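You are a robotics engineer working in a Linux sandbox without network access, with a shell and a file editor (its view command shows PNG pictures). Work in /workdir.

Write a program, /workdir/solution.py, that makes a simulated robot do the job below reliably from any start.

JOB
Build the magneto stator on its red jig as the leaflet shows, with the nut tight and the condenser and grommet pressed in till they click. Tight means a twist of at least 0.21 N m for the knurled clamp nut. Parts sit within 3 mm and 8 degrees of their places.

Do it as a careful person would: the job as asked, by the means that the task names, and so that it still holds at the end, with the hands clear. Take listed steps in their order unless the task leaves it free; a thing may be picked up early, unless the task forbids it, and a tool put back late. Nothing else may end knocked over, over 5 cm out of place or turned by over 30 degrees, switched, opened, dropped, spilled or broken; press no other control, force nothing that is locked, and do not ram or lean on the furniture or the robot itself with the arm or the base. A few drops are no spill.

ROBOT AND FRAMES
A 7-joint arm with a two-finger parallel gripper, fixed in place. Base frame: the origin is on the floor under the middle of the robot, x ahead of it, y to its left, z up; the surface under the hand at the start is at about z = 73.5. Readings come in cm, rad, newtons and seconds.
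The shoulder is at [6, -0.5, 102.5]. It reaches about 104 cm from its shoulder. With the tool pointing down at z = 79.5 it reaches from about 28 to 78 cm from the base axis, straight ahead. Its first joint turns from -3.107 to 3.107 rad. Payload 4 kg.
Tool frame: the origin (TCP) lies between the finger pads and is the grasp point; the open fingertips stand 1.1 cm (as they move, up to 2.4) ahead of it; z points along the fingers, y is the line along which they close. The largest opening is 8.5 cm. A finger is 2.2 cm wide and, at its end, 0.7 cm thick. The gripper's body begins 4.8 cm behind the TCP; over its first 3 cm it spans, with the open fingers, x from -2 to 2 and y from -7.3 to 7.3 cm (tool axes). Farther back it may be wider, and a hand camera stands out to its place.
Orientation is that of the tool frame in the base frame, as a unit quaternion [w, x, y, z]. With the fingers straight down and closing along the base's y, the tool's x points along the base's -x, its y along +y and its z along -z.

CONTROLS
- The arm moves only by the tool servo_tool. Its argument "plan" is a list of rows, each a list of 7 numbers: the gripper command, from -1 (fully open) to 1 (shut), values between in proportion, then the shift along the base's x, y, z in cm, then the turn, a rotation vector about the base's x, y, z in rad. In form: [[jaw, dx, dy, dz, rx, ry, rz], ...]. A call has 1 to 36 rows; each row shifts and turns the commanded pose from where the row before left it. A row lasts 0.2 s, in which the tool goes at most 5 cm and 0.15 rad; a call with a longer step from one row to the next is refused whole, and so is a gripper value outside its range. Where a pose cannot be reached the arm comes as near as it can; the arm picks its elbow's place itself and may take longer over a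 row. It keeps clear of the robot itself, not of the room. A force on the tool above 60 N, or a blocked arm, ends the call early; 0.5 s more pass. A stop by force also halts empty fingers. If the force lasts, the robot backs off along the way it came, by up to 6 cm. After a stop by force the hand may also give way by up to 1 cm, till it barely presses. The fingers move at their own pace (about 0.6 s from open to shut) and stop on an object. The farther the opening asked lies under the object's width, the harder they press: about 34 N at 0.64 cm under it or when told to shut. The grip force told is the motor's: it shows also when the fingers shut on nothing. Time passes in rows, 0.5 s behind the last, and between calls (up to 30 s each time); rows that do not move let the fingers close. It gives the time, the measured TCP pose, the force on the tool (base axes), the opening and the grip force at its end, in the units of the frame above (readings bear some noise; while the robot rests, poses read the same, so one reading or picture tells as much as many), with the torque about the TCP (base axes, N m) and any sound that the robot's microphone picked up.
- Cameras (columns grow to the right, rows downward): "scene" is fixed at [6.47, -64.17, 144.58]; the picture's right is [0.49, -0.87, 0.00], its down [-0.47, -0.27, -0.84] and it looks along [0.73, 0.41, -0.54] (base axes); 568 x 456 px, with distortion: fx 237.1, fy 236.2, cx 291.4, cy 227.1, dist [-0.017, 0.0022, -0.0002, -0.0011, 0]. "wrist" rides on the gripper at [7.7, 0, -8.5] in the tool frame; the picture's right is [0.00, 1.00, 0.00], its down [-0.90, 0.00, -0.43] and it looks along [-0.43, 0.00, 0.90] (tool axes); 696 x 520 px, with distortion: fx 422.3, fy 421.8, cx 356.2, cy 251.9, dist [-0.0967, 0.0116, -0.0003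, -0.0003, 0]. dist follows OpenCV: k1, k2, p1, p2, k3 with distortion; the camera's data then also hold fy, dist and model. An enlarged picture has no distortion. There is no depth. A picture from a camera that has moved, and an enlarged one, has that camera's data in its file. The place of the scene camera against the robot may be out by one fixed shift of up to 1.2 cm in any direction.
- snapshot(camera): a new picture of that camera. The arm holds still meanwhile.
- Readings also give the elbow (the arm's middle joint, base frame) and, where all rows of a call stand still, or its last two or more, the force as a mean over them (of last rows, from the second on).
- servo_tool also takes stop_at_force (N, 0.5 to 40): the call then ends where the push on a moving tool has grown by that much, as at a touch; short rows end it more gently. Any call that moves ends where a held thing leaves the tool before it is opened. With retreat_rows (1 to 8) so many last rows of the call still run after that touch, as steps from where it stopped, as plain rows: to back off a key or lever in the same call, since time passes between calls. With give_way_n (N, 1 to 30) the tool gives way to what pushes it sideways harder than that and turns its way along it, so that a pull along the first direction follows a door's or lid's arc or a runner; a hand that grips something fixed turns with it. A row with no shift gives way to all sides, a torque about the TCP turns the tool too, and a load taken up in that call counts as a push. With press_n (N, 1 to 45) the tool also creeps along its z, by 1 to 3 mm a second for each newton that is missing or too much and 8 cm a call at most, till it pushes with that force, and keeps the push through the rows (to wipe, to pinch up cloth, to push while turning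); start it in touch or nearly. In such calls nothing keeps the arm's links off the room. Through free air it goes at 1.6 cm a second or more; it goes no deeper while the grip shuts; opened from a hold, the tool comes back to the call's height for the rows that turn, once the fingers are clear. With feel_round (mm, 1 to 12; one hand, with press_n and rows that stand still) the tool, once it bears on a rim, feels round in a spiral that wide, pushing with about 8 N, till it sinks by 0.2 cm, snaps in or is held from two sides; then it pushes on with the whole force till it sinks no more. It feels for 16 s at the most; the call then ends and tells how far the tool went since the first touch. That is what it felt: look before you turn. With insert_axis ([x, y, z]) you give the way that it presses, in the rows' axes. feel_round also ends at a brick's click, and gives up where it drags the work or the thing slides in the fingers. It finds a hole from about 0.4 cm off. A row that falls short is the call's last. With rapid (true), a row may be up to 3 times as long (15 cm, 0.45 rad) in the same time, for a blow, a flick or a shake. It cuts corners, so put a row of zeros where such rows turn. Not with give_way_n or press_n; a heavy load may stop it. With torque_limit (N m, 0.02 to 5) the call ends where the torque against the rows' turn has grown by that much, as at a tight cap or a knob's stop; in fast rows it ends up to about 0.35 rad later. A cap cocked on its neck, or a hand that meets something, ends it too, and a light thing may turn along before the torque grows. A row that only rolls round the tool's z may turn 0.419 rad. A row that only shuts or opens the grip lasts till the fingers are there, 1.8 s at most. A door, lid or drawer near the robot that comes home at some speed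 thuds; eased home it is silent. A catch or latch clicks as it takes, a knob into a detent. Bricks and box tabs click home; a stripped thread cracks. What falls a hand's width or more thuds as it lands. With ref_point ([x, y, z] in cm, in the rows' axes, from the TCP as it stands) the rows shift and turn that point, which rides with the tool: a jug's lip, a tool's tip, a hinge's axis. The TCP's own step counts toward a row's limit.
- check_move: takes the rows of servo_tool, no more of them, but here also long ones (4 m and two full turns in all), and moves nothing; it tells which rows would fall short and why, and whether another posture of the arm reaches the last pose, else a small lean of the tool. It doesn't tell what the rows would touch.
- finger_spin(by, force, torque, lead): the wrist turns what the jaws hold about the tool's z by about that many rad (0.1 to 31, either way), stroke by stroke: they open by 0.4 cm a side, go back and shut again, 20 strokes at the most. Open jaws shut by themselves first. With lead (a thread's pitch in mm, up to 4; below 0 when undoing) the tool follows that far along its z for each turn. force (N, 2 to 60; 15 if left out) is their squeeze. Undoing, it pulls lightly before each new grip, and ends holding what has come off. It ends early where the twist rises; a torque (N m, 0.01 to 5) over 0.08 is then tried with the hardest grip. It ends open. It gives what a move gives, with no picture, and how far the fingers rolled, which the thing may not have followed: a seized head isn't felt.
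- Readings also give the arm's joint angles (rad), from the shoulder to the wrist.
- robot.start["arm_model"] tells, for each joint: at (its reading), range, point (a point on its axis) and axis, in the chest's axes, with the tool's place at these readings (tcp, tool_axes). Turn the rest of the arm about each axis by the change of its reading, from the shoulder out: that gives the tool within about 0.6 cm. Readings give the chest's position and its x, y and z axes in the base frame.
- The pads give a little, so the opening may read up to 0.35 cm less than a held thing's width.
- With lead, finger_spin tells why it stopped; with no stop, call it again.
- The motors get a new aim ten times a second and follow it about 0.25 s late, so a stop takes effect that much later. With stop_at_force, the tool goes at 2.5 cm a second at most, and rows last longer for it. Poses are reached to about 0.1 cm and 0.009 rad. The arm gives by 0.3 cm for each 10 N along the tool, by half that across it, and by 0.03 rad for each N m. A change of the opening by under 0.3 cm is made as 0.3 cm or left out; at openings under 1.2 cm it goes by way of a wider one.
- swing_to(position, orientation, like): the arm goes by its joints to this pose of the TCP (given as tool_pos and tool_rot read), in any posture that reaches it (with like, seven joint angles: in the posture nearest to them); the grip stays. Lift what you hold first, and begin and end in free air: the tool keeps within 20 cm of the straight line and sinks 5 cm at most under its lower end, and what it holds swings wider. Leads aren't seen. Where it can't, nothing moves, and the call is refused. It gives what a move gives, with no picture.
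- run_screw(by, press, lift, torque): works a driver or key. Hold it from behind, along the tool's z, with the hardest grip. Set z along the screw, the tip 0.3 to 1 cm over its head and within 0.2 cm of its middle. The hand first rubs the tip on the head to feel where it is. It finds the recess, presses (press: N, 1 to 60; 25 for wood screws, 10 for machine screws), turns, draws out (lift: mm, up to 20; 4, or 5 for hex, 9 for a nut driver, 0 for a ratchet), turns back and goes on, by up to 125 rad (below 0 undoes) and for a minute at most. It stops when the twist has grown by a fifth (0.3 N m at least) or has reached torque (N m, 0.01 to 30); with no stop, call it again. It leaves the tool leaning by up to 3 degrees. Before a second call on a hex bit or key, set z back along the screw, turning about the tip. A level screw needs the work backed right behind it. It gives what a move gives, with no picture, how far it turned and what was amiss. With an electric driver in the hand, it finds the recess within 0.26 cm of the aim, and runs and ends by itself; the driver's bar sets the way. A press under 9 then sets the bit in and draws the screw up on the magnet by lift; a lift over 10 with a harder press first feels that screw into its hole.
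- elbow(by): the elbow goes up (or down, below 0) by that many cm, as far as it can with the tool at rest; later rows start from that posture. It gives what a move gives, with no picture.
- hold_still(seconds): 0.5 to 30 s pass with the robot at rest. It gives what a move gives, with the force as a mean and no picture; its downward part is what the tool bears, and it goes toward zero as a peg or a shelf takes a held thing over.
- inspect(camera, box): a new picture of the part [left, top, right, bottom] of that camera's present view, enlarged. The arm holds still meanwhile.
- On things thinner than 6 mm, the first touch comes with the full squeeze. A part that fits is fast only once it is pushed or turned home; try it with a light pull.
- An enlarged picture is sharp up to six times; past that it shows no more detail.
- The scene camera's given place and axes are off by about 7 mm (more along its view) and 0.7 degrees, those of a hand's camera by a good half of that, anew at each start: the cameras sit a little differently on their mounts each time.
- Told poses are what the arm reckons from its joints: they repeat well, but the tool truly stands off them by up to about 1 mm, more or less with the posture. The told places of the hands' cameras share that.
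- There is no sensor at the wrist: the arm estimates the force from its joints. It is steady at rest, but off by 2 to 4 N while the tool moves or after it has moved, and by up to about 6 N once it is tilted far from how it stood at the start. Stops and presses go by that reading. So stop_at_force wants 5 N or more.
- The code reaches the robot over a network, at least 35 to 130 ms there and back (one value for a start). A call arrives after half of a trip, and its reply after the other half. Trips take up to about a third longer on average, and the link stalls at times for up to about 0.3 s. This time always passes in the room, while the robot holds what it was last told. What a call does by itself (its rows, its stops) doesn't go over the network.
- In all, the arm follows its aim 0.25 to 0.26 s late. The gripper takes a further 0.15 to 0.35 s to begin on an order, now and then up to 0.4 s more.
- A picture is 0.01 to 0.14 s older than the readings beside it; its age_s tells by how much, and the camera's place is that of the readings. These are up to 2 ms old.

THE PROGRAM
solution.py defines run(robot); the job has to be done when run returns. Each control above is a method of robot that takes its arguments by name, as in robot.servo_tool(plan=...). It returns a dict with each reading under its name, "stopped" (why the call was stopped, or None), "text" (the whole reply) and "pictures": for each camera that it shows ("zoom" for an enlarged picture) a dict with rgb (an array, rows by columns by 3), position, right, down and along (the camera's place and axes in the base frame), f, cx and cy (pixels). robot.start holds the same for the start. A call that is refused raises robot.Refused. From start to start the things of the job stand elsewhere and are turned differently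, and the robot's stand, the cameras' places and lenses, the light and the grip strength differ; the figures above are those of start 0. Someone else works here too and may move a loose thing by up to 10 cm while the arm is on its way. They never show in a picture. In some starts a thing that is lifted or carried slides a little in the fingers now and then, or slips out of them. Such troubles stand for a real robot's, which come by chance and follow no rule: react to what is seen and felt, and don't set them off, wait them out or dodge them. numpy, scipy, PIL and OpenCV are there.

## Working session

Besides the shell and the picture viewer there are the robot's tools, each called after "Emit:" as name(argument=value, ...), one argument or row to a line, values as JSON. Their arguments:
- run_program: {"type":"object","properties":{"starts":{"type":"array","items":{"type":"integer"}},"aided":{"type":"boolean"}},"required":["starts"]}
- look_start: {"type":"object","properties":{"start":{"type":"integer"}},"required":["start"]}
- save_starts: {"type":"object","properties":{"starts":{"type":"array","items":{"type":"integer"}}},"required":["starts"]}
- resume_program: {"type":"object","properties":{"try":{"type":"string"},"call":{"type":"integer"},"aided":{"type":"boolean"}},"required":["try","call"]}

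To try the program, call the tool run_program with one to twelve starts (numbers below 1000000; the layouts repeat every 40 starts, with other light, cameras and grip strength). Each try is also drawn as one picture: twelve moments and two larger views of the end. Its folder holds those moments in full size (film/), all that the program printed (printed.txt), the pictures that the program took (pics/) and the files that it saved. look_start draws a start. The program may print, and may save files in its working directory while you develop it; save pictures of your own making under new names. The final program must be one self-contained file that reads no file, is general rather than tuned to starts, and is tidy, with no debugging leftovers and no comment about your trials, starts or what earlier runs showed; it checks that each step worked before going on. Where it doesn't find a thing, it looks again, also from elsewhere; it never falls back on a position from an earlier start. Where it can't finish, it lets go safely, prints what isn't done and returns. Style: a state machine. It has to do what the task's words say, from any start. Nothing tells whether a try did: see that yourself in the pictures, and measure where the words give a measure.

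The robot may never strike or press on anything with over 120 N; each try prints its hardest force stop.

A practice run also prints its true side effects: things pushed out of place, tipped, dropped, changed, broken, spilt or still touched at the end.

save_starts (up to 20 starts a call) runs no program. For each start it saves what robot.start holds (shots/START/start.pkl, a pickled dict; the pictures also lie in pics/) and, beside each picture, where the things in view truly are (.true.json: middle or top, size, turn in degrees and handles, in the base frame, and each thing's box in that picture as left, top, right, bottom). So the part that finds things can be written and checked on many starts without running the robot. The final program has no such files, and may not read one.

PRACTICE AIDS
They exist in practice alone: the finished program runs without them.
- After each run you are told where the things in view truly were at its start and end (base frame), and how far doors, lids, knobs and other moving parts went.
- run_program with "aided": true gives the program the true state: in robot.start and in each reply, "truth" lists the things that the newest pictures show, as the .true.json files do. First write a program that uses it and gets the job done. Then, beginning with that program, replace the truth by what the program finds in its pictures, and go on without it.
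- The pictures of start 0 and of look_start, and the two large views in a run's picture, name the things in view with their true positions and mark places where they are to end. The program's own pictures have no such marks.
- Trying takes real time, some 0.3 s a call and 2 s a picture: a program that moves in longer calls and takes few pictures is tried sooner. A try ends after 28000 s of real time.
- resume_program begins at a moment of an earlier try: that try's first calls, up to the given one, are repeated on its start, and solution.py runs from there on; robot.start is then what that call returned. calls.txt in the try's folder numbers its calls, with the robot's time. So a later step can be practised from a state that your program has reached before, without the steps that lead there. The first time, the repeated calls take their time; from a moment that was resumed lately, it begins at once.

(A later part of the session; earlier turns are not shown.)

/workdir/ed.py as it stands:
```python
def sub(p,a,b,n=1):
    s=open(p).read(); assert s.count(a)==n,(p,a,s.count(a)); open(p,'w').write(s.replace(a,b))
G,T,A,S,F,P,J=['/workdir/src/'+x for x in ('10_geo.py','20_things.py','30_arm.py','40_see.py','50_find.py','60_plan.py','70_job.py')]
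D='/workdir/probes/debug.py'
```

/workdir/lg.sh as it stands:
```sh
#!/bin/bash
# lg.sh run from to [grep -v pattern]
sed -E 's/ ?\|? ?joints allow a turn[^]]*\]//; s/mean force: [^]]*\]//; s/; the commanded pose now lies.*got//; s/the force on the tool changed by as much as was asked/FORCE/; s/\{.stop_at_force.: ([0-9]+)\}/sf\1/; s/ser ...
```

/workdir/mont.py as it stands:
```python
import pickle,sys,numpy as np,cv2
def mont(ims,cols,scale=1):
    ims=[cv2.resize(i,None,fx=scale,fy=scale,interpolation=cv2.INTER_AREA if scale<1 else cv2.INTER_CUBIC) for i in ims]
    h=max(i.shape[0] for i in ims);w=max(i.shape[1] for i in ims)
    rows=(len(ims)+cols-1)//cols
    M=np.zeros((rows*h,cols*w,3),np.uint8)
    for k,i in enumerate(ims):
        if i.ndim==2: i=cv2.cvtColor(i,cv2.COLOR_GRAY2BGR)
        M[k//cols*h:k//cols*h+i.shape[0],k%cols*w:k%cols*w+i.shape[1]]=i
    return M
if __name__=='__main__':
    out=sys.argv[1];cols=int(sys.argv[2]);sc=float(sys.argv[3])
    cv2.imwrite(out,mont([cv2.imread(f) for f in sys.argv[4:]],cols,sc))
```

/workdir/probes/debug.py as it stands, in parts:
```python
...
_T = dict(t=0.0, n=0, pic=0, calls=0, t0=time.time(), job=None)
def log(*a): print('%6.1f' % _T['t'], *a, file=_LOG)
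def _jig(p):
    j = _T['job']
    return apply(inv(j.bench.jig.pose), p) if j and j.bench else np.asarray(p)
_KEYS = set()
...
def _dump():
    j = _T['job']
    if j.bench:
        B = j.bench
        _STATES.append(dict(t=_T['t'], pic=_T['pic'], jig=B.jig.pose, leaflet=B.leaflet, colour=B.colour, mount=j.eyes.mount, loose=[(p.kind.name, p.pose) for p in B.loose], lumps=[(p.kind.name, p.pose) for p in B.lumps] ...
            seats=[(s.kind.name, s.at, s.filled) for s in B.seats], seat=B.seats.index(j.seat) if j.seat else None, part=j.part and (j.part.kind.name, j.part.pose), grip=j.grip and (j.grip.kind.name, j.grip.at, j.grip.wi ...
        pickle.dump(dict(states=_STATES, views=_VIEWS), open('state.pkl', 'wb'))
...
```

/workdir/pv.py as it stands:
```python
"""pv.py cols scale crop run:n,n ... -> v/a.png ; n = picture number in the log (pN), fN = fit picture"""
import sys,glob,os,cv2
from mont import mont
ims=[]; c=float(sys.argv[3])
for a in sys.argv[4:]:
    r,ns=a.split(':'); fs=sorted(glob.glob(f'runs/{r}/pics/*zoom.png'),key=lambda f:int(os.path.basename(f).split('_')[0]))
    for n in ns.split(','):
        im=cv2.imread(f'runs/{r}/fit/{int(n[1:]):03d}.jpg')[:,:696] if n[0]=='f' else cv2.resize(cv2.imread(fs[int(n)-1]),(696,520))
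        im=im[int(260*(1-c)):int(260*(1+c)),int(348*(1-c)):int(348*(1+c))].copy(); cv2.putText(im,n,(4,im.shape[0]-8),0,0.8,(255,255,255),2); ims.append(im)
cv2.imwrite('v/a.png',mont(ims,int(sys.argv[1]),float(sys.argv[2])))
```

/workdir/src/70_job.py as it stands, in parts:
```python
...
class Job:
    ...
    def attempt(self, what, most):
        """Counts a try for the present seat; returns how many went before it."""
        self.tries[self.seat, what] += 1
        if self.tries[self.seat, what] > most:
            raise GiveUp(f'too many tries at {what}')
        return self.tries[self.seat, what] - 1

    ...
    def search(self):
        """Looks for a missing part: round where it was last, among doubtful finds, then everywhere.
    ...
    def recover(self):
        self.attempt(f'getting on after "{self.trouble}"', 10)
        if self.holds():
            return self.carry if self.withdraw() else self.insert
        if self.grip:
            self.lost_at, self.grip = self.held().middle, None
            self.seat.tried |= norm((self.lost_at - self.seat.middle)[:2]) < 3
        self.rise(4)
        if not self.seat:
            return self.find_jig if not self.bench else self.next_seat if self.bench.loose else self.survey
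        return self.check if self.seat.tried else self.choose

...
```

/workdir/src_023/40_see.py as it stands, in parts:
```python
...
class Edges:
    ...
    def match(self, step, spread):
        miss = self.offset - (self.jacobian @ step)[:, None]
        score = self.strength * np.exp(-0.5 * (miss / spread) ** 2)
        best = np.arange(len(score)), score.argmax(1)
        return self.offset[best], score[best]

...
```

View /workdir/runs

```text
80G	/workdir/runs
884K	/workdir/runs/002_start1
880K	/workdir/runs/002_start1/pics
6.4M	/workdir/runs/004_start0
4.0K	/workdir/runs/004_start0/calls.txt
2.5M	/workdir/runs/004_start0/film
800K	/workdir/runs/004_start0/film.png
3.1M	/workdir/runs/004_start0/pics
4.0K	/workdir/runs/004_start0/printed.txt
4.0K	/workdir/runs/004_start0/solution.py
12M	/workdir/runs/005_start0
4.0K	/workdir/runs/005_start0/calls.txt
2.5M	/workdir/runs/005_start0/film
748K	/workdir/runs/005_start0/film.png
7.9M	/workdir/runs/005_start0/pics
4.0K	/workdir/runs/005_start0/printed.txt
4.0K	/workdir/runs/005_start0/solution.py
27M	/workdir/runs/006_start0
4.0K	/workdir/runs/006_start0/calls.txt
2.4M	/workdir/runs/006_start0/film
1.2M	/workdir/runs/006_start0/film.png
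23M	/workdir/runs/006_start0/pics
12K	/workdir/runs/006_start0/printed.txt
4.0K	/workdir/runs/006_start0/solution.py
16M	/workdir/runs/007_start0
4.0K	/workdir/runs/007_start0/calls.txt
2.4M	/workdir/runs/007_start0/film
1.3M	/workdir/runs/007_start0/film.png
13M	/workdir/runs/007_start0/pics
8.0K	/workdir/runs/007_start0/printed.txt
4.0K	/workdir/runs/007_start0/solution.py
14M	/workdir/runs/008_start0
4.0K	/workdir/runs/008_start0/calls.txt
2.4M	/workdir/runs/008_start0/film
924K	/workdir/runs/008_start0/film.png
11M	/workdir/runs/008_start0/pics
4.0K	/workdir/runs/008_start0/printed.txt
4.0K	/workdir/runs/008_start0/solution.py
46M	/workdir/runs/009_start1
4.0K	/workdir/runs/009_start1/calls.txt
20M	/workdir/runs/009_start1/data.pkl
2.9M	/workdir/runs/009_start1/film
1.5M	/workdir/runs/009_start1/film.png
22M	/workdir/runs/009_start1/pics
4.0K	/workdir/runs/009_start1/printed.txt
32K	/workdir/runs/009_start1/solution.py
57M	/workdir/runs/009_start33
4.0K	/workdir/runs/009_start33/calls.txt
25M	/workdir/runs/009_start33/data.pkl
3.2M	/workdir/runs/009_start33/film
1.5M	/workdir/runs/009_start33/film.png
28M	/workdir/runs/009_start33/pics
4.0K	/workdir/runs/009_start33/printed.txt
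32K	/workdir/runs/009_start33/solution.py
51M	/workdir/runs/009_start5
4.0K	/workdir/runs/009_start5/calls.txt
23M	/workdir/runs/009_start5/data.pkl
2.6M	/workdir/runs/009_start5/film
1.3M	/workdir/runs/009_start5/film.png
25M	/workdir/runs/009_start5/pics
4.0K	/workdir/runs/009_start5/printed.txt
32K	/workdir/runs/009_start5/solution.py
22M	/workdir/runs/010_start42
4.0K	/workdir/runs/010_start42/calls.txt
2.8M	/workdir/runs/010_start42/film
1.4M	/workdir/runs/010_start42/film.png
17M	/workdir/runs/010_start42/pics
4.0K	/workdir/runs/010_start42/printed.txt
32K	/workdir/runs/010_start42/solution.py
53M	/workdir/runs/010_start44
4.0K	/workdir/runs/010_start44/calls.txt
24M	/workdir/runs/010_start44/data.pkl
2.4M	/workdir/runs/010_start44/film
1.3M	/workdir/runs/010_start44/film.png
26M	/workdir/runs/010_start44/pics
4.0K	/workdir/runs/010_start44/printed.txt
32K	/workdir/runs/010_start44/solution.py
52M	/workdir/runs/010_start52
4.0K	/workdir/runs/010_start52/calls.txt
23M	/workdir/runs/010_start52/data.pkl
2.9M	/workdir/runs/010_start52/film
1.5M	/workdir/runs/010_start52/film.png
25M	/workdir/runs/010_start52/pics
4.0K	/workdir/runs/010_start52/printed.txt
32K	/workdir/runs/010_start52/solution.py
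44M	/workdir/runs/010_start54
4.0K	/workdir/runs/010_start54/calls.txt
19M	/workdir/runs/010_start54/data.pkl
3.2M	/workdir/runs/010_start54/film
1.6M	/workdir/runs/010_start54/film.png
21M	/workdir/runs/010_start54/pics
4.0K	/workdir/runs/010_start54/printed.txt
32K	/workdir/runs/010_start54/solution.py
58M	/workdir/runs/010_start56
4.0K	/workdir/runs/010_start56/calls.txt
26M	/workdir/runs/010_start56/data.pkl
2.6M	/workdir/runs/010_start56/film
1.3M	/workdir/runs/010_start56/film.png
29M	/workdir/runs/010_start56/pics
4.0K	/workdir/runs/010_start56/printed.txt
32K	/workdir/runs/010_start56/solution.py
59M	/workdir/runs/010_start58
4.0K	/workdir/runs/010_start58/calls.txt
26M	/workdir/runs/010_start58/data.pkl
2.8M	/workdir/runs/010_start58/film
1.5M	/workdir/runs/010_start58/film.png
29M	/workdir/runs/010_start58/pics
4.0K	/workdir/runs/010_start58/printed.txt
32K	/workdir/runs/010_start58/solution.py
40M	/workdir/runs/010_start61
4.0K	/workdir/runs/010_start61/calls.txt
18M	/workdir/runs/010_start61/data.pkl
2.9M	/workdir/runs/010_start61/film
1.4M	/workdir/runs/010_start61/film.png
19M	/workdir/runs/010_start61/pics
4.0K	/workdir/runs/010_start61/printed.txt
32K	/workdir/runs/010_start61/solution.py
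47M	/workdir/runs/010_start67
4.0K	/workdir/runs/010_start67/calls.txt
21M	/workdir/runs/010_start67/data.pkl
2.5M	/workdir/runs/010_start67/film
1.3M	/workdir/runs/010_start67/film.png
23M	/workdir/runs/010_start67/pics
4.0K	/workdir/runs/010_start67/printed.txt
32K	/workdir/runs/010_start67/solution.py
41M	/workdir/runs/010_start70
4.0K	/workdir/runs/010_start70/calls.txt
18M	/workdir/runs/010_start70/data.pkl
2.5M	/workdir/runs/010_start70/film
1.3M	/workdir/runs/010_start70/film.png
20M	/workdir/runs/010_start70/pics
4.0K	/workdir/runs/010_start70/printed.txt
32K	/workdir/runs/010_start70/solution.py
48M	/workdir/runs/010_start75
4.0K	/workdir/runs/010_start75/calls.txt
22M	/workdir/runs/010_start75/data.pkl
2.3M	/workdir/runs/010_start75/film
1.2M	/workdir/runs/010_start75/film.png
24M	/workdir/runs/010_start75/pics
4.0K	/workdir/runs/010_start75/printed.txt
32K	/workdir/runs/010_start75/solution.py
54M	/workdir/runs/010_start78
4.0K	/workdir/runs/010_start78/calls.txt
24M	/workdir/runs/010_start78/data.pkl
2.8M	/workdir/runs/010_start78/film
1.5M	/workdir/runs/010_start78/film.png
26M	/workdir/runs/010_start78/pics
4.0K	/workdir/runs/010_start78/printed.txt
32K	/workdir/runs/010_start78/solution.py
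46M	/workdir/runs/010_start79
4.0K	/workdir/runs/010_start79/calls.txt
20M	/workdir/runs/010_start79/data.pkl
2.7M	/workdir/runs/010_start79/film
1.4M	/workdir/runs/010_start79/film.png
22M	/workdir/runs/010_start79/pics
4.0K	/workdir/runs/010_start79/printed.txt
32K	/workdir/runs/010_start79/solution.py
45M	/workdir/runs/011_start0
8.0K	/workdir/runs/011_start0/calls.txt
2.4M	/workdir/runs/011_start0/film
1.3M	/workdir/runs/011_start0/film.png
5.5M	/workdir/runs/011_start0/fit
32K	/workdir/runs/011_start0/log.txt
36M	/workdir/runs/011_start0/pics
4.0K	/workdir/runs/011_start0/printed.txt
92K	/workdir/runs/011_start0/solution.py
37M	/workdir/runs/011_start1
8.0K	/workdir/runs/011_start1/calls.txt
2.9M	/workdir/runs/011_start1/film
1.5M	/workdir/runs/011_start1/film.png
4.9M	/workdir/runs/011_start1/fit
40K	/workdir/runs/011_start1/log.txt
28M	/workdir/runs/011_start1/pics
4.0K	/workdir/runs/011_start1/printed.txt
92K	/workdir/runs/011_start1/solution.py
78M	/workdir/runs/011_start5
8.0K	/workdir/runs/011_start5/calls.txt
2.6M	/workdir/runs/011_start5/film
1.3M	/workdir/runs/011_start5/film.png
4.2M	/workdir/runs/011_start5/fit
52K	/workdir/runs/011_start5/log.txt
70M	/workdir/runs/011_start5/pics
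4.0K	/workdir/runs/011_start5/printed.txt
92K	/workdir/runs/011_start5/solution.py
5.2M	/workdir/runs/012_start1
4.0K	/workdir/runs/012_start1/calls.txt
2.9M	/workdir/runs/012_start1/film
1.5M	/workdir/runs/012_start1/film.png
56K	/workdir/runs/012_start1/noise.pkl
876K	/workdir/runs/012_start1/pics
0	/workdir/runs/012_start1/printed.txt
28K	/workdir/runs/012_start1/solution.py
77M	/workdir/runs/013_start0
8.0K	/workdir/runs/013_start0/calls.txt
2.4M	/workdir/runs/013_start0/film
1.2M	/workdir/runs/013_start0/film.png
14M	/workdir/runs/013_start0/fit
60K	/workdir/runs/013_start0/log.txt
60M	/workdir/runs/013_start0/pics
4.0K	/workdir/runs/013_start0/printed.txt
104K	/workdir/runs/013_start0/solution.py
108K	/workdir/runs/013_start0/state.pkl
36M	/workdir/runs/013_start1
4.0K	/workdir/runs/013_start1/calls.txt
2.9M	/workdir/runs/013_start1/film
1.5M	/workdir/runs/013_start1/film.png
5.7M	/workdir/runs/013_start1/fit
36K	/workdir/runs/013_start1/log.txt
26M	/workdir/runs/013_start1/pics
4.0K	/workdir/runs/013_start1/printed.txt
104K	/workdir/runs/013_start1/solution.py
56K	/workdir/runs/013_start1/state.pkl
< truncated lines 213-438 >
26M	/workdir/runs/022_start18/fit
112K	/workdir/runs/022_start18/log.txt
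74M	/workdir/runs/022_start18/pics
4.0K	/workdir/runs/022_start18/printed.txt
112K	/workdir/runs/022_start18/solution.py
192K	/workdir/runs/022_start18/state.pkl
79M	/workdir/runs/022_start19
8.0K	/workdir/runs/022_start19/calls.txt
2.5M	/workdir/runs/022_start19/film
1.3M	/workdir/runs/022_start19/film.png
5.3M	/workdir/runs/022_start19/fit
48K	/workdir/runs/022_start19/log.txt
69M	/workdir/runs/022_start19/pics
4.0K	/workdir/runs/022_start19/printed.txt
112K	/workdir/runs/022_start19/solution.py
116K	/workdir/runs/022_start19/state.pkl
47M	/workdir/runs/022_start20
12K	/workdir/runs/022_start20/calls.txt
2.5M	/workdir/runs/022_start20/film
1.2M	/workdir/runs/022_start20/film.png
11M	/workdir/runs/022_start20/fit
88K	/workdir/runs/022_start20/log.txt
32M	/workdir/runs/022_start20/pics
4.0K	/workdir/runs/022_start20/printed.txt
112K	/workdir/runs/022_start20/solution.py
88K	/workdir/runs/022_start20/state.pkl
127M	/workdir/runs/022_start6
16K	/workdir/runs/022_start6/calls.txt
2.5M	/workdir/runs/022_start6/film
1.3M	/workdir/runs/022_start6/film.png
29M	/workdir/runs/022_start6/fit
108K	/workdir/runs/022_start6/log.txt
94M	/workdir/runs/022_start6/pics
4.0K	/workdir/runs/022_start6/printed.txt
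112K	/workdir/runs/022_start6/solution.py
196K	/workdir/runs/022_start6/state.pkl
150M	/workdir/runs/022_start8
20K	/workdir/runs/022_start8/calls.txt
3.0M	/workdir/runs/022_start8/film
1.4M	/workdir/runs/022_start8/film.png
35M	/workdir/runs/022_start8/fit
120K	/workdir/runs/022_start8/log.txt
111M	/workdir/runs/022_start8/pics
4.0K	/workdir/runs/022_start8/printed.txt
112K	/workdir/runs/022_start8/solution.py
212K	/workdir/runs/022_start8/state.pkl
100M	/workdir/runs/024_start21
16K	/workdir/runs/024_start21/calls.txt
2.6M	/workdir/runs/024_start21/film
1.3M	/workdir/runs/024_start21/film.png
24M	/workdir/runs/024_start21/fit
104K	/workdir/runs/024_start21/log.txt
72M	/workdir/runs/024_start21/pics
4.0K	/workdir/runs/024_start21/printed.txt
116K	/workdir/runs/024_start21/solution.py
184K	/workdir/runs/024_start21/state.pkl
109M	/workdir/runs/024_start22
20K	/workdir/runs/024_start22/calls.txt
3.0M	/workdir/runs/024_start22/film
1.5M	/workdir/runs/024_start22/film.png
25M	/workdir/runs/024_start22/fit
120K	/workdir/runs/024_start22/log.txt
79M	/workdir/runs/024_start22/pics
4.0K	/workdir/runs/024_start22/printed.txt
116K	/workdir/runs/024_start22/solution.py
220K	/workdir/runs/024_start22/state.pkl
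119M	/workdir/runs/024_start23
20K	/workdir/runs/024_start23/calls.txt
2.5M	/workdir/runs/024_start23/film
1.3M	/workdir/runs/024_start23/film.png
29M	/workdir/runs/024_start23/fit
136K	/workdir/runs/024_start23/log.txt
87M	/workdir/runs/024_start23/pics
4.0K	/workdir/runs/024_start23/printed.txt
116K	/workdir/runs/024_start23/solution.py
224K	/workdir/runs/024_start23/state.pkl
160M	/workdir/runs/024_start24
20K	/workdir/runs/024_start24/calls.txt
2.8M	/workdir/runs/024_start24/film
1.4M	/workdir/runs/024_start24/film.png
37M	/workdir/runs/024_start24/fit
140K	/workdir/runs/024_start24/log.txt
118M	/workdir/runs/024_start24/pics
4.0K	/workdir/runs/024_start24/printed.txt
116K	/workdir/runs/024_start24/solution.py
244K	/workdir/runs/024_start24/state.pkl
123M	/workdir/runs/024_start25
16K	/workdir/runs/024_start25/calls.txt
2.5M	/workdir/runs/024_start25/film
1.3M	/workdir/runs/024_start25/film.png
28M	/workdir/runs/024_start25/fit
104K	/workdir/runs/024_start25/log.txt
92M	/workdir/runs/024_start25/pics
4.0K	/workdir/runs/024_start25/printed.txt
116K	/workdir/runs/024_start25/solution.py
192K	/workdir/runs/024_start25/state.pkl
113M	/workdir/runs/024_start26
16K	/workdir/runs/024_start26/calls.txt
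2.4M	/workdir/runs/024_start26/film
1.3M	/workdir/runs/024_start26/film.png
28M	/workdir/runs/024_start26/fit
116K	/workdir/runs/024_start26/log.txt
82M	/workdir/runs/024_start26/pics
4.0K	/workdir/runs/024_start26/printed.txt
116K	/workdir/runs/024_start26/solution.py
192K	/workdir/runs/024_start26/state.pkl
134M	/workdir/runs/024_start27
20K	/workdir/runs/024_start27/calls.txt
2.4M	/workdir/runs/024_start27/film
1.3M	/workdir/runs/024_start27/film.png
33M	/workdir/runs/024_start27/fit
140K	/workdir/runs/024_start27/log.txt
98M	/workdir/runs/024_start27/pics
4.0K	/workdir/runs/024_start27/printed.txt
116K	/workdir/runs/024_start27/solution.py
240K	/workdir/runs/024_start27/state.pkl
130M	/workdir/runs/024_start28
16K	/workdir/runs/024_start28/calls.txt
2.2M	/workdir/runs/024_start28/film
1.1M	/workdir/runs/024_start28/film.png
30M	/workdir/runs/024_start28/fit
120K	/workdir/runs/024_start28/log.txt
97M	/workdir/runs/024_start28/pics
4.0K	/workdir/runs/024_start28/printed.txt
116K	/workdir/runs/024_start28/solution.py
212K	/workdir/runs/024_start28/state.pkl
91M	/workdir/runs/024_start29
8.0K	/workdir/runs/024_start29/calls.txt
2.4M	/workdir/runs/024_start29/film
1.3M	/workdir/runs/024_start29/film.png
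5.5M	/workdir/runs/024_start29/fit
48K	/workdir/runs/024_start29/log.txt
82M	/workdir/runs/024_start29/pics
4.0K	/workdir/runs/024_start29/printed.txt
116K	/workdir/runs/024_start29/solution.py
128K	/workdir/runs/024_start29/state.pkl
145M	/workdir/runs/024_start30
16K	/workdir/runs/024_start30/calls.txt
2.7M	/workdir/runs/024_start30/film
1.4M	/workdir/runs/024_start30/film.png
33M	/workdir/runs/024_start30/fit
116K	/workdir/runs/024_start30/log.txt
109M	/workdir/runs/024_start30/pics
4.0K	/workdir/runs/024_start30/printed.txt
116K	/workdir/runs/024_start30/solution.py
208K	/workdir/runs/024_start30/state.pkl
10G	/workdir/runs/025_start31
25M	/workdir/runs/025_start31/fit
9.8G	/workdir/runs/025_start31/log.txt
103M	/workdir/runs/025_start31/pics
4.0K	/workdir/runs/025_start31/printed.txt
116K	/workdir/runs/025_start31/solution.py
252K	/workdir/runs/025_start31/state.pkl
134M	/workdir/runs/025_start32
20K	/workdir/runs/025_start32/calls.txt
2.5M	/workdir/runs/025_start32/film
1.3M	/workdir/runs/025_start32/film.png
32M	/workdir/runs/025_start32/fit
140K	/workdir/runs/025_start32/log.txt
99M	/workdir/runs/025_start32/pics
4.0K	/workdir/runs/025_start32/printed.txt
116K	/workdir/runs/025_start32/solution.py
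232K	/workdir/runs/025_start32/state.pkl
27G	/workdir/runs/025_start34
8.6M	/workdir/runs/025_start34/fit
27G	/workdir/runs/025_start34/log.txt
38M	/workdir/runs/025_start34/pics
4.0K	/workdir/runs/025_start34/printed.txt
116K	/workdir/runs/025_start34/solution.py
68K	/workdir/runs/025_start34/state.pkl
149M	/workdir/runs/025_start35
24K	/workdir/runs/025_start35/calls.txt
2.9M	/workdir/runs/025_start35/film
1.5M	/workdir/runs/025_start35/film.png
33M	/workdir/runs/025_start35/fit
152K	/workdir/runs/025_start35/log.txt
112M	/workdir/runs/025_start35/pics
4.0K	/workdir/runs/025_start35/printed.txt
116K	/workdir/runs/025_start35/solution.py
284K	/workdir/runs/025_start35/state.pkl
13G	/workdir/runs/025_start37
27M	/workdir/runs/025_start37/fit
13G	/workdir/runs/025_start37/log.txt
110M	/workdir/runs/025_start37/pics
4.0K	/workdir/runs/025_start37/printed.txt
116K	/workdir/runs/025_start37/solution.py
228K	/workdir/runs/025_start37/state.pkl
12G	/workdir/runs/025_start38
29M	/workdir/runs/025_start38/fit
12G	/workdir/runs/025_start38/log.txt
122M	/workdir/runs/025_start38/pics
4.0K	/workdir/runs/025_start38/printed.txt
116K	/workdir/runs/025_start38/solution.py
276K	/workdir/runs/025_start38/state.pkl
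143M	/workdir/runs/025_start39
20K	/workdir/runs/025_start39/calls.txt
2.1M	/workdir/runs/025_start39/film
1.1M	/workdir/runs/025_start39/film.png
32M	/workdir/runs/025_start39/fit
140K	/workdir/runs/025_start39/log.txt
108M	/workdir/runs/025_start39/pics
4.0K	/workdir/runs/025_start39/printed.txt
116K	/workdir/runs/025_start39/solution.py
260K	/workdir/runs/025_start39/state.pkl
14G	/workdir/runs/025_start40
29M	/workdir/runs/025_start40/fit
14G	/workdir/runs/025_start40/log.txt
109M	/workdir/runs/025_start40/pics
4.0K	/workdir/runs/025_start40/printed.txt
116K	/workdir/runs/025_start40/solution.py
232K	/workdir/runs/025_start40/state.pkl
```

Create /workdir/runs/010_start56/data.pkl:
```python

```

```text
Existing file was successfully overwritten at /workdir/runs/010_start56/data.pkl
```

```bash
cd /workdir && for r in 31 34 37 38 40; do truncate -s 250000 runs/025_start$r/log.txt; done; df -h /workdir /tmp | cat; ps aux --sort=-%cpu | head -5 | cut -c1-150
```

```text
Filesystem      Size  Used Avail Use% Mounted on
/dev/vda        252G  7.4G   74G  10% /
/dev/vda        252G  7.4G   74G  10% /
USER       PID %CPU %MEM    VSZ   RSS TTY      STAT START   TIME COMMAND
root      4816  0.4  0.0      0     0 ?        I    Dec28   1:40 [kdamond.0]
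root         1  0.4  0.3  65348 13216 ?        S<Ll Dec28   3:07 /process_api --firecracker-init --addr 0.0.0.0:2024 --max-ws-buffer-size 32768 --bloc
root      8348  0.1  0.0      0     0 ?        I    Dec28   0:02 [kworker/u8:3-ext4-rsv-conversion]
```

```bash
cd /workdir && for r in 31 34 37 38 40; do n=$(grep -n -m1 "Traceback" runs/025_start$r/log.txt | cut -d: -f1); echo "== $r line $n"; sed -n "$((n-4)),$((n-1))p" runs/025_start$r/log.txt | cut -c1-200; sed -n "$n,$((n+30))p" runs/025_start$r/log.txt | grep -m1 -B3 "^[A-Za-z.]*[eE]rror" | cut -c1-200; done; tail -c 1200 runs/025_start34/log.txt
```

```text
== 31 line 
== 34 line 
== 37 line 
== 38 line 
== 40 line 
 at 0x7f9692276210> is not in list p83 
 366.3 RECOVER washer <<run_path>.Seat object at 0x7f9692276210> is not in list p83 
 366.3 RECOVER washer <<run_path>.Seat object at 0x7f9692276210> is not in list p83 
 366.3 RECOVER washer <<run_path>.Seat object at 0x7f9692276210> is not in list p83 
 366.3 RECOVER washer <<run_path>.Seat object at 0x7f9692276210> is not in list p83 
 366.3 RECOVER washer <<run_path>.Seat object at 0x7f9692276210> is not in list p83 
 366.3 RECOVER washer <<run_path>.Seat object at 0x7f9692276210> is not in list p83 
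 366.3 RECOVER washer <<run_path>.Seat object at 0x7f9692276210> is not in list p83 
 366.3 RECOVER washer <<run_path>.Seat object at 0x7f9692276210> is not in list p83 
 366.3 RECOVER washer <<run_path>.Seat object at 0x7f9692276210> is not in list p83 
 366.3 RECOVER washer <<run_path>.Seat object at 0x7f9692276210> is not in list p83 
 366.3 RECOVER washer <<run_path>.Seat object at 0x7f9692276210> is not in list p83 
 366.3 RECOVER washer <<run_path>.Seat object at 0x7f9692276210> is not in list p83 
 366.3 RECOVER washer <<run_path>.Seat object at 0x7f9692276210> is not in list p83 
 366.3 RECOVER washer <<run_path>.Seat object at 0x7f96sed: invalid option -- '4'
Usage: sed [OPTION]... {script-only-if-no-other-script} [input-file]...

  -n, --quiet, --silent
                 suppress automatic printing of pattern space
      --debug
                 annotate program execution
  -e script, --expression=script
                 add the script to the commands to be executed
  -f script-file, --file=script-file
                 add the contents of script-file to the commands to be executed
  --follow-symlinks
                 follow symlinks when processing in place
  -i[SUFFIX], --in-place[=SUFFIX]
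                 edit files in place (makes backup if SUFFIX supplied)
  -l N, --line-length=N
                 specify the desired line-wrap length for the 'l' command
  --posix
                 disable all GNU extensions.
  -E, -r, --regexp-extended
                 use extended regular expressions in the script
                 (for portability use POSIX -E).
  -s, --separate
                 consider files as separate rather than as a single,
                 continuous long stream.
      --sandbox
                 operate in sandbox mode (disable e/r/w commands).
  -u, --unbuffered
                 load minimal amounts of data from the input files and flush
                 the output buffers more often
  -z, --null-data
                 separate lines by NUL characters
      --help     display this help and exit
      --version  output version information and exit

If no -e, --expression, -f, or --file option is given, then the first
non-option argument is taken as the sed script to interpret.  All
remaining arguments are names of input files; if no input files are
specified, then the standard input is read.

GNU sed home page: <https://www.gnu.org/software/sed/>.
General help using GNU software: <https://www.gnu.org/gethelp/>.
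sed: -e expression #1, char 1: unknown command: ','
sed: invalid option -- '4'
Usage: sed [OPTION]... {script-only-if-no-other-script} [input-file]...

  -n, --quiet, --silent
                 suppress automatic printing of pattern space
      --debug
                 annotate program execution
  -e script, --expression=script
                 add the script to the commands to be executed
  -f script-file, --file=script-file
                 add the contents of script-file to the commands to be executed
  --follow-symlinks
                 follow symlinks when processing in place
  -i[SUFFIX], --in-place[=SUFFIX]
                 edit files in place (makes backup if SUFFIX supplied)
  -l N, --line-length=N
                 specify the desired line-wrap length for the 'l' command
  --posix
                 disable all GNU extensions.
  -E, -r, --regexp-extended
                 use extended regular expressions in the script
                 (for portability use POSIX -E).
  -s, --separate
                 consider files as separate rather than as a single,
                 continuous long stream.
      --sandbox
                 operate in sandbox mode (disable e/r/w commands).
  -u, --unbuffered
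                 load minimal amounts of data from the input files and flush
                 the output buffers more often
  -z, --null-data
                 separate lines by NUL characters
      --help     display this help and exit
      --version  output version information and exit

If no -e, --expression, -f, or --file option is given, then the first
non-option argument is taken as the sed script to interpret.  All
remaining arguments are names of input files; if no input files are
specified, then the standard input is read.

GNU sed home page: <https://www.gnu.org/software/sed/>.
General help using GNU software: <https://www.gnu.org/gethelp/>.
sed: -e expression #1, char 1: unknown command: ','
sed: invalid option -- '4'
Usage: sed [OPTION]... {script-only-if-no-other-script} [input-file]...

  -n, --quiet, --silent
                 suppress automatic printing of pattern space
      --debug
                 annotate program execution
  -e script, --expression=script
                 add the script to the commands to be executed
  -f script-file, --file=script-file
                 add the contents of script-file to the commands to be executed
  --follow-symlinks
                 follow symlinks when processing in place
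  -i[SUFFIX], --in-place[=SUFFIX]
                 edit files in place (makes backup if SUFFIX supplied)
  -l N, --line-length=N
                 specify the desired line-wrap length for the 'l' command
  --posix
                 disable all GNU extensions.
  -E, -r, --regexp-extended
                 use extended regular expressions in the script
                 (for portability use POSIX -E).
  -s, --separate
                 consider files as separate rather than as a single,
                 continuous long stream.
      --sandbox
                 operate in sandbox mode (disable e/r/w commands).
  -u, --unbuffered
                 load minimal amounts of data from the input files and flush
                 the output buffers more often
  -z, --null-data
                 separate lines by NUL characters
      --help     display this help and exit
      --version  output version information and exit

If no -e, --expression, -f, or --file option is given, then the first
non-option argument is taken as the sed script to interpret.  All
remaining arguments are names of input files; if no input files are
specified, then the standard input is read.

GNU sed home page: <https://www.gnu.org/software/sed/>.
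General help using GNU software: <https://www.gnu.org/gethelp/>.
sed: -e expression #1, char 1: unknown command: ','
sed: invalid option -- '4'
Usage: sed [OPTION]... {script-only-if-no-other-script} [input-file]...

  -n, --quiet, --silent
                 suppress automatic printing of pattern space
      --debug
                 annotate program execution
  -e script, --expression=script
                 add the script to the commands to be executed
  -f script-file, --file=script-file
                 add the contents of script-file to the commands to be executed
  --follow-symlinks
                 follow symlinks when processing in place
  -i[SUFFIX], --in-place[=SUFFIX]
                 edit files in place (makes backup if SUFFIX supplied)
  -l N, --line-length=N
                 specify the desired line-wrap length for the 'l' command
  --posix
                 disable all GNU extensions.
  -E, -r, --regexp-extended
                 use extended regular expressions in the script
                 (for portability use POSIX -E).
  -s, --separate
                 consider files as separate rather than as a single,
                 continuous long stream.
      --sandbox
                 operate in sandbox mode (disable e/r/w commands).
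  -u, --unbuffered
                 load minimal amounts of data from the input files and flush
                 the output buffers more often
  -z, --null-data
                 separate lines by NUL characters
      --help     display this help and exit
      --version  output version information and exit

If no -e, --expression, -f, or --file option is given, then the first
non-option argument is taken as the sed script to interpret.  All
remaining arguments are names of input files; if no input files are
specified, then the standard input is read.

GNU sed home page: <https://www.gnu.org/software/sed/>.
General help using GNU software: <https://www.gnu.org/gethelp/>.
sed: -e expression #1, char 1: unknown command: ','
sed: invalid option -- '4'
Usage: sed [OPTION]... {script-only-if-no-other-script} [input-file]...

  -n, --quiet, --silent
                 suppress automatic printing of pattern space
      --debug
                 annotate program execution
  -e script, --expression=script
                 add the script to the commands to be executed
  -f script-file, --file=script-file
                 add the contents of script-file to the commands to be executed
  --follow-symlinks
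                 follow symlinks when processing in place
  -i[SUFFIX], --in-place[=SUFFIX]
                 edit files in place (makes backup if SUFFIX supplied)
  -l N, --line-length=N
                 specify the desired line-wrap length for the 'l' command
  --posix
                 disable all GNU extensions.
  -E, -r, --regexp-extended
                 use extended regular expressions in the script
                 (for portability use POSIX -E).
  -s, --separate
                 consider files as separate rather than as a single,
                 continuous long stream.
      --sandbox
                 operate in sandbox mode (disable e/r/w commands).
  -u, --unbuffered
                 load minimal amounts of data from the input files and flush
                 the output buffers more often
  -z, --null-data
                 separate lines by NUL characters
      --help     display this help and exit
      --version  output version information and exit

If no -e, --expression, -f, or --file option is given, then the first
non-option argument is taken as the sed script to interpret.  All
remaining arguments are names of input files; if no input files are
specified, then the standard input is read.

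GNU sed home page: <https://www.gnu.org/software/sed/>.
General help using GNU software: <https://www.gnu.org/gethelp/>.
sed: -e expression #1, char 1: unknown command: ','
```

```bash
cd /workdir && rm -rf runs/00[4-9]_*/pics runs/01[0-4]_*/pics runs/01[0-4]_*/data.pkl; python3 - <<'E'
from ed import *
sub(D,"def log(*a): print(","""def log(*a):
    _T['lines'] = _T.get('lines', 0) + 1
    if _T['lines'] > 12000: raise RuntimeError('log cap')
    print(""")
sub(D,"seat=B.seats.index(j.seat) if j.seat else None","seat=B.seats.index(j.seat) if j.seat in B.seats else None")
sub(J,"""        self.attempt(f'getting on after "{self.trouble}"', 10)
""","""        self.attempt(f'getting on after "{self.trouble}"', 10)
        self.attempt('getting on after setbacks', 30)
""")
E
for r in 31 34 37 38 40; do grep -v "is not in list" runs/025_start$r/log.txt | sed '$d' > /tmp/l && mv /tmp/l runs/025_start$r/log.txt; done; ./ev.sh 025_start{31,32,34,35,37,38,39,40} | sed 's/\[REC test drop\]//g'; grep -h DROP runs/025_start*/log.txt | wc -l
```

```text
025_start31 | 194 nut clpy *[REC nut test drop]kcSclpyDvlpyDvlpyaitk | 652 copper clpyDvlpyDvlpyaiuk | 756 copper clpyDvlpyaiuk | 878 copper clpy *[REC coil test drop]cSTclpyaiuk | 1044 peg clpyayaivlpyaik | 1116 peg clpy *[REC peg test drop]cSclpMclpyaik | 1198 peg clpMclpyaivlpyaivlpyaivlpyaivlpyaivlpyaik | 1385 peg clpMclpyaivlpyaivlpyaik | 1487 peg clpMclpMclpMclpMclpMclpMclpMclpMclpMclpMclpMclpMclpM[GIV to grip it]
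025_start32 | 446 blue c clpy *[REC coil test drop]cSTclpyaiuk | 715 copper clpy *[REC coil test drop]cSTclpyaiyaiyaiuk | 943 peg clpy *[REC peg test drop]kcSclpyDvlpyaivlpyaivlpyaivlpyaivlpyaik | 1175 peg clpyaivlpyaivlpyaik | 1300 peg clpy *[REC peg test drop]k | 1332 peg clpy *[REC peg test drop]k | 1462 conden clpyDvlpyai<snap>k
025_start34 | 48 back p clpllpyaik | 178 washer clpyDvlpy *[REC washer test drop]kcSTcSVcSTcSkcS[GIV at searching everywhere]
025_start35 | 206 nut clpy *[REC nut test drop]cSTclpyDvlpyaitk | 578 copper clpyDvlpyDvlpyaiuk | 683 copper clpyDvlpyDvlpy *[REC coil test drop]cSTclpyaiuk | 878 copper clpyDvlpy *[REC coil test drop]cSclpyDvlpyaiuk | 1014 peg clpyaivlpyaivlpyaik | 1145 peg clpyaivlpyaik | 1281 peg cSVclpy *[REC peg test drop]kPkcSclp[REC left the fingers]cSclpyDvlpyaivlpyaivlpyaik | 1627 gromme clpy *[REC grommet test drop]cSTclcSTclpyai<snap>k | 1716 conden clpyDvlpyDvlpyai<snap>k
025_start37 | 428 blue c clpy *[REC coil test drop]cSTclp[REC left the fingers]cSTclpyDvlpyDvlpyaiuk | 633 green  clpyDvlpyaiuk | 720 copper clpyDvlpy *[REC coil test drop]cSTclpyaiuk | 918 copper clpyDvlpyaiuk | 1038 peg clpyaivlpyaik | 1099 peg clpyaivlpyaivlpyaivlpyaivlpyaivlpy *[REC peg test drop]kcSTclpyDvlpyaivlpyaivlpyaivlpyaivlpyai[GIV at fitting it]D
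025_start38 | 193 nut clpllpyaitk | 425 blue c clpMlpyaivclpyDvlplpyDvlpyaiuk | 578 green  clpy *[REC coil test drop]cSTclpyaiuk | 677 copper clpyDvlpyDvlpy *[REC coil test drop]cSclpyDvlpyaiuk | 835 copper clpy *[REC coil test drop]cSclpyDvlpyDvlpyaiuk | 966 copper clpyDvlpyaiuk | 1037 copper clpy *[REC coil test drop]cSTclpyaiuk | 1190 peg clpyaivlpyaik | 1318 peg clpyaivlpyaik | 1484 gromme clpyDvlpyai<snap>k | 1552 conden clpyDvlpy *[REC condenser test drop]kcSTcSVcSTcSkcS[GIV at searching everywhere]
025_start39 | 49 back p clpllpyaik | 474 green  clpy *[REC coil test drop]cSTclpyaiuk | 568 copper clpyDvlpyaiuk | 645 copper clpy<thud>[REC left the fingers]cSclpyaiuk | 762 copper clpy *[REC coil test drop]cSTclpyaiuk | 899 peg clpy *[REC peg test drop]kcSclpyDvlpyaivlpyaik | 1112 peg clpy[REC left the fingers]cSclpyDvlpyaivlpyaivlpyaik | 1266 peg clpy *[REC peg test drop]k | 1329 pickup clpyDvlpyDvlpyaik | 1419 gromme clpyai~<snap>k | 1474 conden clplpyDvlpy *[REC condenser test drop]cSclpyDvlpyDvlpyai<snap>k
025_start40 | 162 washer clpy *[REC washer test drop]k | 190 nut clpyDvlpyaitk | 539 copper clpyDvlpyaiuk | 616 copper clpyDvlpyaiuk | 740 copper clpy *[REC coil test drop]cSclpyDvlpyaiuk | 939 peg clpy *[REC peg test drop]k | 974 peg clpy *[REC peg test drop]kcSclpyaivlpyaik | 1226 gromme clpyDvlpyDvlpyai<snap>k | 1326 conden clpyDvlpyDvlpy *[REC condenser test drop]kcSTcSVclcSTcSTcSkcS[GIV at searching everywhere]
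32
```

```bash
cd /workdir && ./lg.sh 025_start31 1116 1500 | grep -v "#" | grep -v "fit" | grep "DROP\|study\|plan\|clutch\|MAKE" | cut -c1-140 | head -24; for r in 34 38 40; do grep -A60 "DROP \(washer\|condenser\)" runs/025_start$r/log.txt | grep -v "#" | grep -v fit | tail -n +1 | cut -c1-110 | tail -9 | head -7; done; ./lg.sh 025_start31 1487 1500 | grep "PICK"
```

```text
1121.5 study peg [-15.5 5.2 -3. ] t0 s12/0.99
1121.5 plan w1.20 tilt0 camhi u-0.85 d0.60 play0.55
1135.2 DROP peg [-15.44 5.16 6.98] p155
1141.6 study peg [-12. 6.3 -3.1] t0 s10/0.91
1147.0 study peg [-12.1 6.4 -3.6] t90 s11/0.91
1147.0 clutch None
1147.0 MAKE_ROOM peg p158 
1161.9 study peg [ -3.2 -34.1 -3.1] t0 s11/0.94
1161.9 plan w1.20 tilt0 camlo u-0.85 d0.60 play0.55
1203.1 study peg [-12.1 6.4 -3.6] t90 s11/0.90
1203.1 clutch None
1203.1 MAKE_ROOM peg p167 
1218.8 study peg [ 12.8 -28.1 -2.1] t20 s11/0.94
1218.8 plan w1.20 tilt20 camhi u-0.60 d0.40 play0.55
1248.9 study peg [ 5. -29. -1.7] t0 s11/0.99
1248.9 plan w1.20 tilt0 camhi u-0.00 d0.10 play0.55
1274.5 study peg [ 5. -29. -1.7] t0 s11/0.99
1274.5 plan w1.20 tilt0 camhi u-0.00 d0.10 play0.55
1301.9 study peg [ 4.9 -18.2 -1.7] t0 s10/0.99
1301.9 plan w1.20 tilt0 camhi u-0.00 d0.10 play0.55
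1329.2 study peg [ 5. -21.8 -1.7] t0 s10/0.99
1329.2 plan w1.20 tilt0 camlo u-0.00 d0.10 play0.55
1356.3 study peg [ 5. -25.3 -1.7] t0 s10/0.99
1356.3 plan w1.20 tilt0 camlo u0.00 d0.10 play0.55
 271.9 CHOOSE washer  p59 
 271.9 SEARCH washer  p59 
 271.9 SURVEY washer  p59 
 304.7    study nut [ 4.9  9.6 -2.5] t0 s43/0.99; washer [ 9.8 -0.5 -1.8] t76 s6/0.95
 304.7    study copper coil [-14.8  10.1  -3.1] t0 s34/1.00
 304.7    study green coil [-9.1 -4.8 -2.1] t0 s29/0.99; peg [ -3.2 -11.7  -2.1] t0 s11/0.93; peg [ -9.5 -17.7
 304.7    study pickup [ 9.7 -0.8 -2.4] t0 s17/1.00
1637.3 SEARCH_STATOR condenser  p258 
1666.2 CHOOSE condenser  p264 
1666.2 SEARCH condenser  p264 
1666.2 SURVEY condenser  p264 
1699.8 CHOOSE condenser  p276 
1699.8 SEARCH condenser  p276 
1699.8 SEARCH_STATOR condenser  p276 
1452.3 SEARCH condenser  p220 
1452.3 SURVEY condenser  p220 
1489.4    study condenser [ 6.6 -4.5 -1.7] t0 s9/0.99
1489.4 CHOOSE condenser  p232 
1489.4 LOCATE condenser  p232 
1497.2    study 
1497.2 CHOOSE condenser  p234 
1492.0 PICK peg p220 
```

```bash
cd /workdir && grep "DROP" runs/025_start{34,38,40}/log.txt | tail -12 | cut -c10-90 | grep "washer\|conden"; grep "CHECK\|SEARCH_ST" runs/025_start34/log.txt | tail -4 | cut -c1-60; python3 pv.py 3 0.62 1 025_start31:219,220 025_start34:42 025_start38:252,253 025_start40:233
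```

```text
start34/log.txt: 220.8 DROP washer [-0.51  2.18  6.88] p46
start38/log.txt:1608.8 DROP condenser [ 3.05 -5.1   4.04] p251
start40/log.txt: 181.3 DROP washer [ 0.01 -0.1   6.87] p37
start40/log.txt:1406.1 DROP condenser [ 2.52 -6.01  6.06] p207
 224.6 CHECK washer  p46 
 243.6 SEARCH_STATOR washer  p53 
 304.7 SEARCH_STATOR washer  p71 
 347.6 CHECK washer  p77 
```

View /workdir/v/a.png

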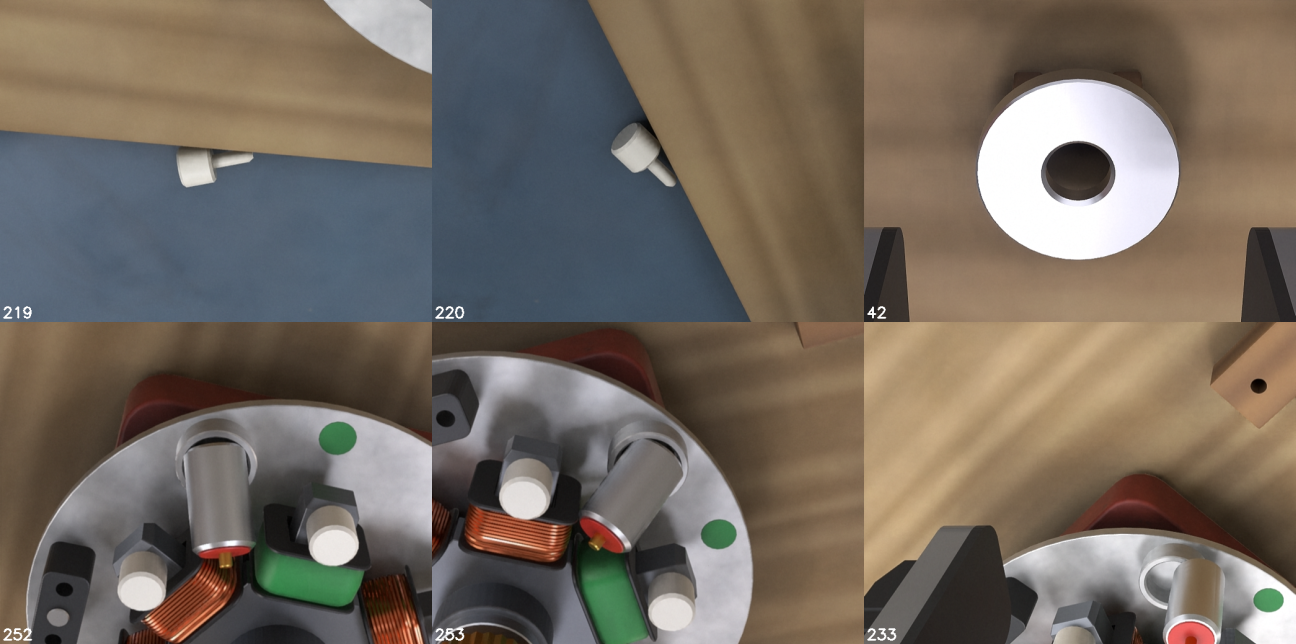

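```bash
cd /workdir && cat > q19.py <<'E'
import glob,re,sys
from collections import Counter
C=Counter()
for f in sorted(glob.glob('runs/0[1-9][0-9]_start*/log.txt')):
    if int(f[5:8])<int(sys.argv[1]): continue
    plan=st=None;pk=0
    for l in open(f):
        m=re.match(r'\s*([\d.]+) ([A-Z_]{4,}) (.*?)\s*p\d+',l)
        if m: st=m.group(2)+' '+m.group(3)
        if m and m.group(2)=='PICK': kind=m.group(3)
        if ' plan w' in l or ' clutch (' in l: plan=' '.join(l.split()[1:]); u=re.search(r'u(-?[\d.]+)',plan); C[kind[-4:],u and abs(float(u.group(1)))>0.7]+=1
        if 'held thing left' in l: print(f[5:-8],l.split()[0],st,'|',plan[:44],'|',re.search(r'\[.*?\]',l).group(0),re.search(r'row \d+',l).group(0))
print(C)
E
python3 q19.py 15 | cut -c1-250; ./lg.sh 025_start37 1099 1300 | grep "plan w\|study\|ALIGN" | cut -c1-80 | head -30
```

```text
015_start6 215.0 PICK nut | plan w3.00 tilt2 camhi u0.60 d0.50 play0.55 | [-13.19   7.88   2.11] row 4
015_start8 199.8 SET_DOWN nut | plan w3.00 tilt1 camlo u0.60 d0.50 play0.55 | [-12.12   3.36   4.14] row 4
022_start19 462.0 CARRY green coil | plan w2.80 tilt0 camhi u0.00 d0.60 play0.55 | [-8.97  0.58 10.19] row 8
022_start8 512.9 PUSH_COIL green coil | plan w2.80 tilt5 camhi u0.60 d0.40 play0.25 | [-0.1  -7.48  6.43] row 4
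024_start22 592.2 SET_DOWN copper coil | plan w2.80 tilt0 camlo u-0.00 d0.50 play0.55 | [-8.56 -7.64  4.95] row 6
024_start23 535.4 PICK copper coil | plan w1.50 tilt22 camhi u-0.30 d0.50 play0.5 | [ 12.3  -33.49   2.63] row 4
024_start25 443.3 CARRY blue coil | plan w2.80 tilt0 camhi u-0.00 d0.90 play0.55 | [-0.06  6.9   5.9 ] row 12
024_start26 90.9 CARRY back plate | plan w3.60 tilt0 camhi u0.00 d0.20 play0.55 | [ 7.13 23.48  9.19] row 3
024_start29 272.0 PICK core | plan w3.20 tilt0 camhi u-0.00 d0.10 play0.55 | [ 0.1  -0.11  9.33] row 15
024_start30 1333.3 RECOVER condenser the part has left the fingers | clutch ('w2.97 tilt17', array([0.37, 0.4 , 0 | [ 16.73 -16.79   3.  ] row 3
025_start31 1135.2 CARRY peg | plan w1.20 tilt0 camhi u-0.85 d0.60 play0.55 | [-14.64   4.97   9.49] row 4
025_start37 506.2 PICK blue coil | clutch ('w3.52 tilt13', array([ 0.4 , 0.69,  | [-5.11  0.    6.88] row 4
025_start39 664.2 CARRY copper coil | plan w2.80 tilt0 camlo u-0.00 d0.50 play0.55 | [-3.44 -8.14 10.23] row 9
025_start39 1131.4 CARRY peg | plan w1.20 tilt0 camlo u0.60 d0.60 play0.55 | [  4.49 -14.67   4.66] row 7
Counter({('coil', False): 280, ('peg', False): 218, ('peg', True): 72, ('nser', False): 67, ('nut', False): 54, ('mmet', False): 42, ('late', False): 41, ('core', False): 41, ('sher', False): 37, ('ckup', False): 36, ('lock', False): 35, ('mmet', Tru
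1105.8 study peg [ 16. -15.3 -3.1] t0 s11/0.88
1105.8 plan w1.20 tilt10 camlo u0.30 d0.20 play0.55
1121.3 ALIGN peg p157 
1135.0 study peg [ 5.2 -25.4 -1.7] t0 s8/0.86
1135.0 plan w1.20 tilt0 camhi u-0.00 d0.10 play0.55
1148.6 ALIGN peg p162 
1160.6 study peg [ 5.2 -29. -1.8] t0 s9/0.83
1160.6 plan w1.20 tilt0 camhi u-0.00 d0.10 play0.55
1175.1 ALIGN peg p167 
1187.5 study peg [ 5.2 -14.6 -1.7] t0 s8/0.86
1187.5 plan w1.20 tilt0 camhi u-0.00 d0.10 play0.55
1201.3 ALIGN peg p172 
1214.0 study peg [ 5.2 -18.2 -1.7] t0 s8/0.85
1214.0 plan w1.20 tilt0 camhi u-0.00 d0.10 play0.55
1227.5 ALIGN peg p177 
1238.7 study peg [ 5.1 -14.6 -1.7] t0 s10/0.87
1238.7 plan w1.20 tilt0 camhi u-0.00 d0.10 play0.55
1273.8 study peg [-18.7 4.6 -3.6] t90 s10/0.83
1298.3 study peg [ 7.9 -7.9 -2.1] t0 s10/0.96
```

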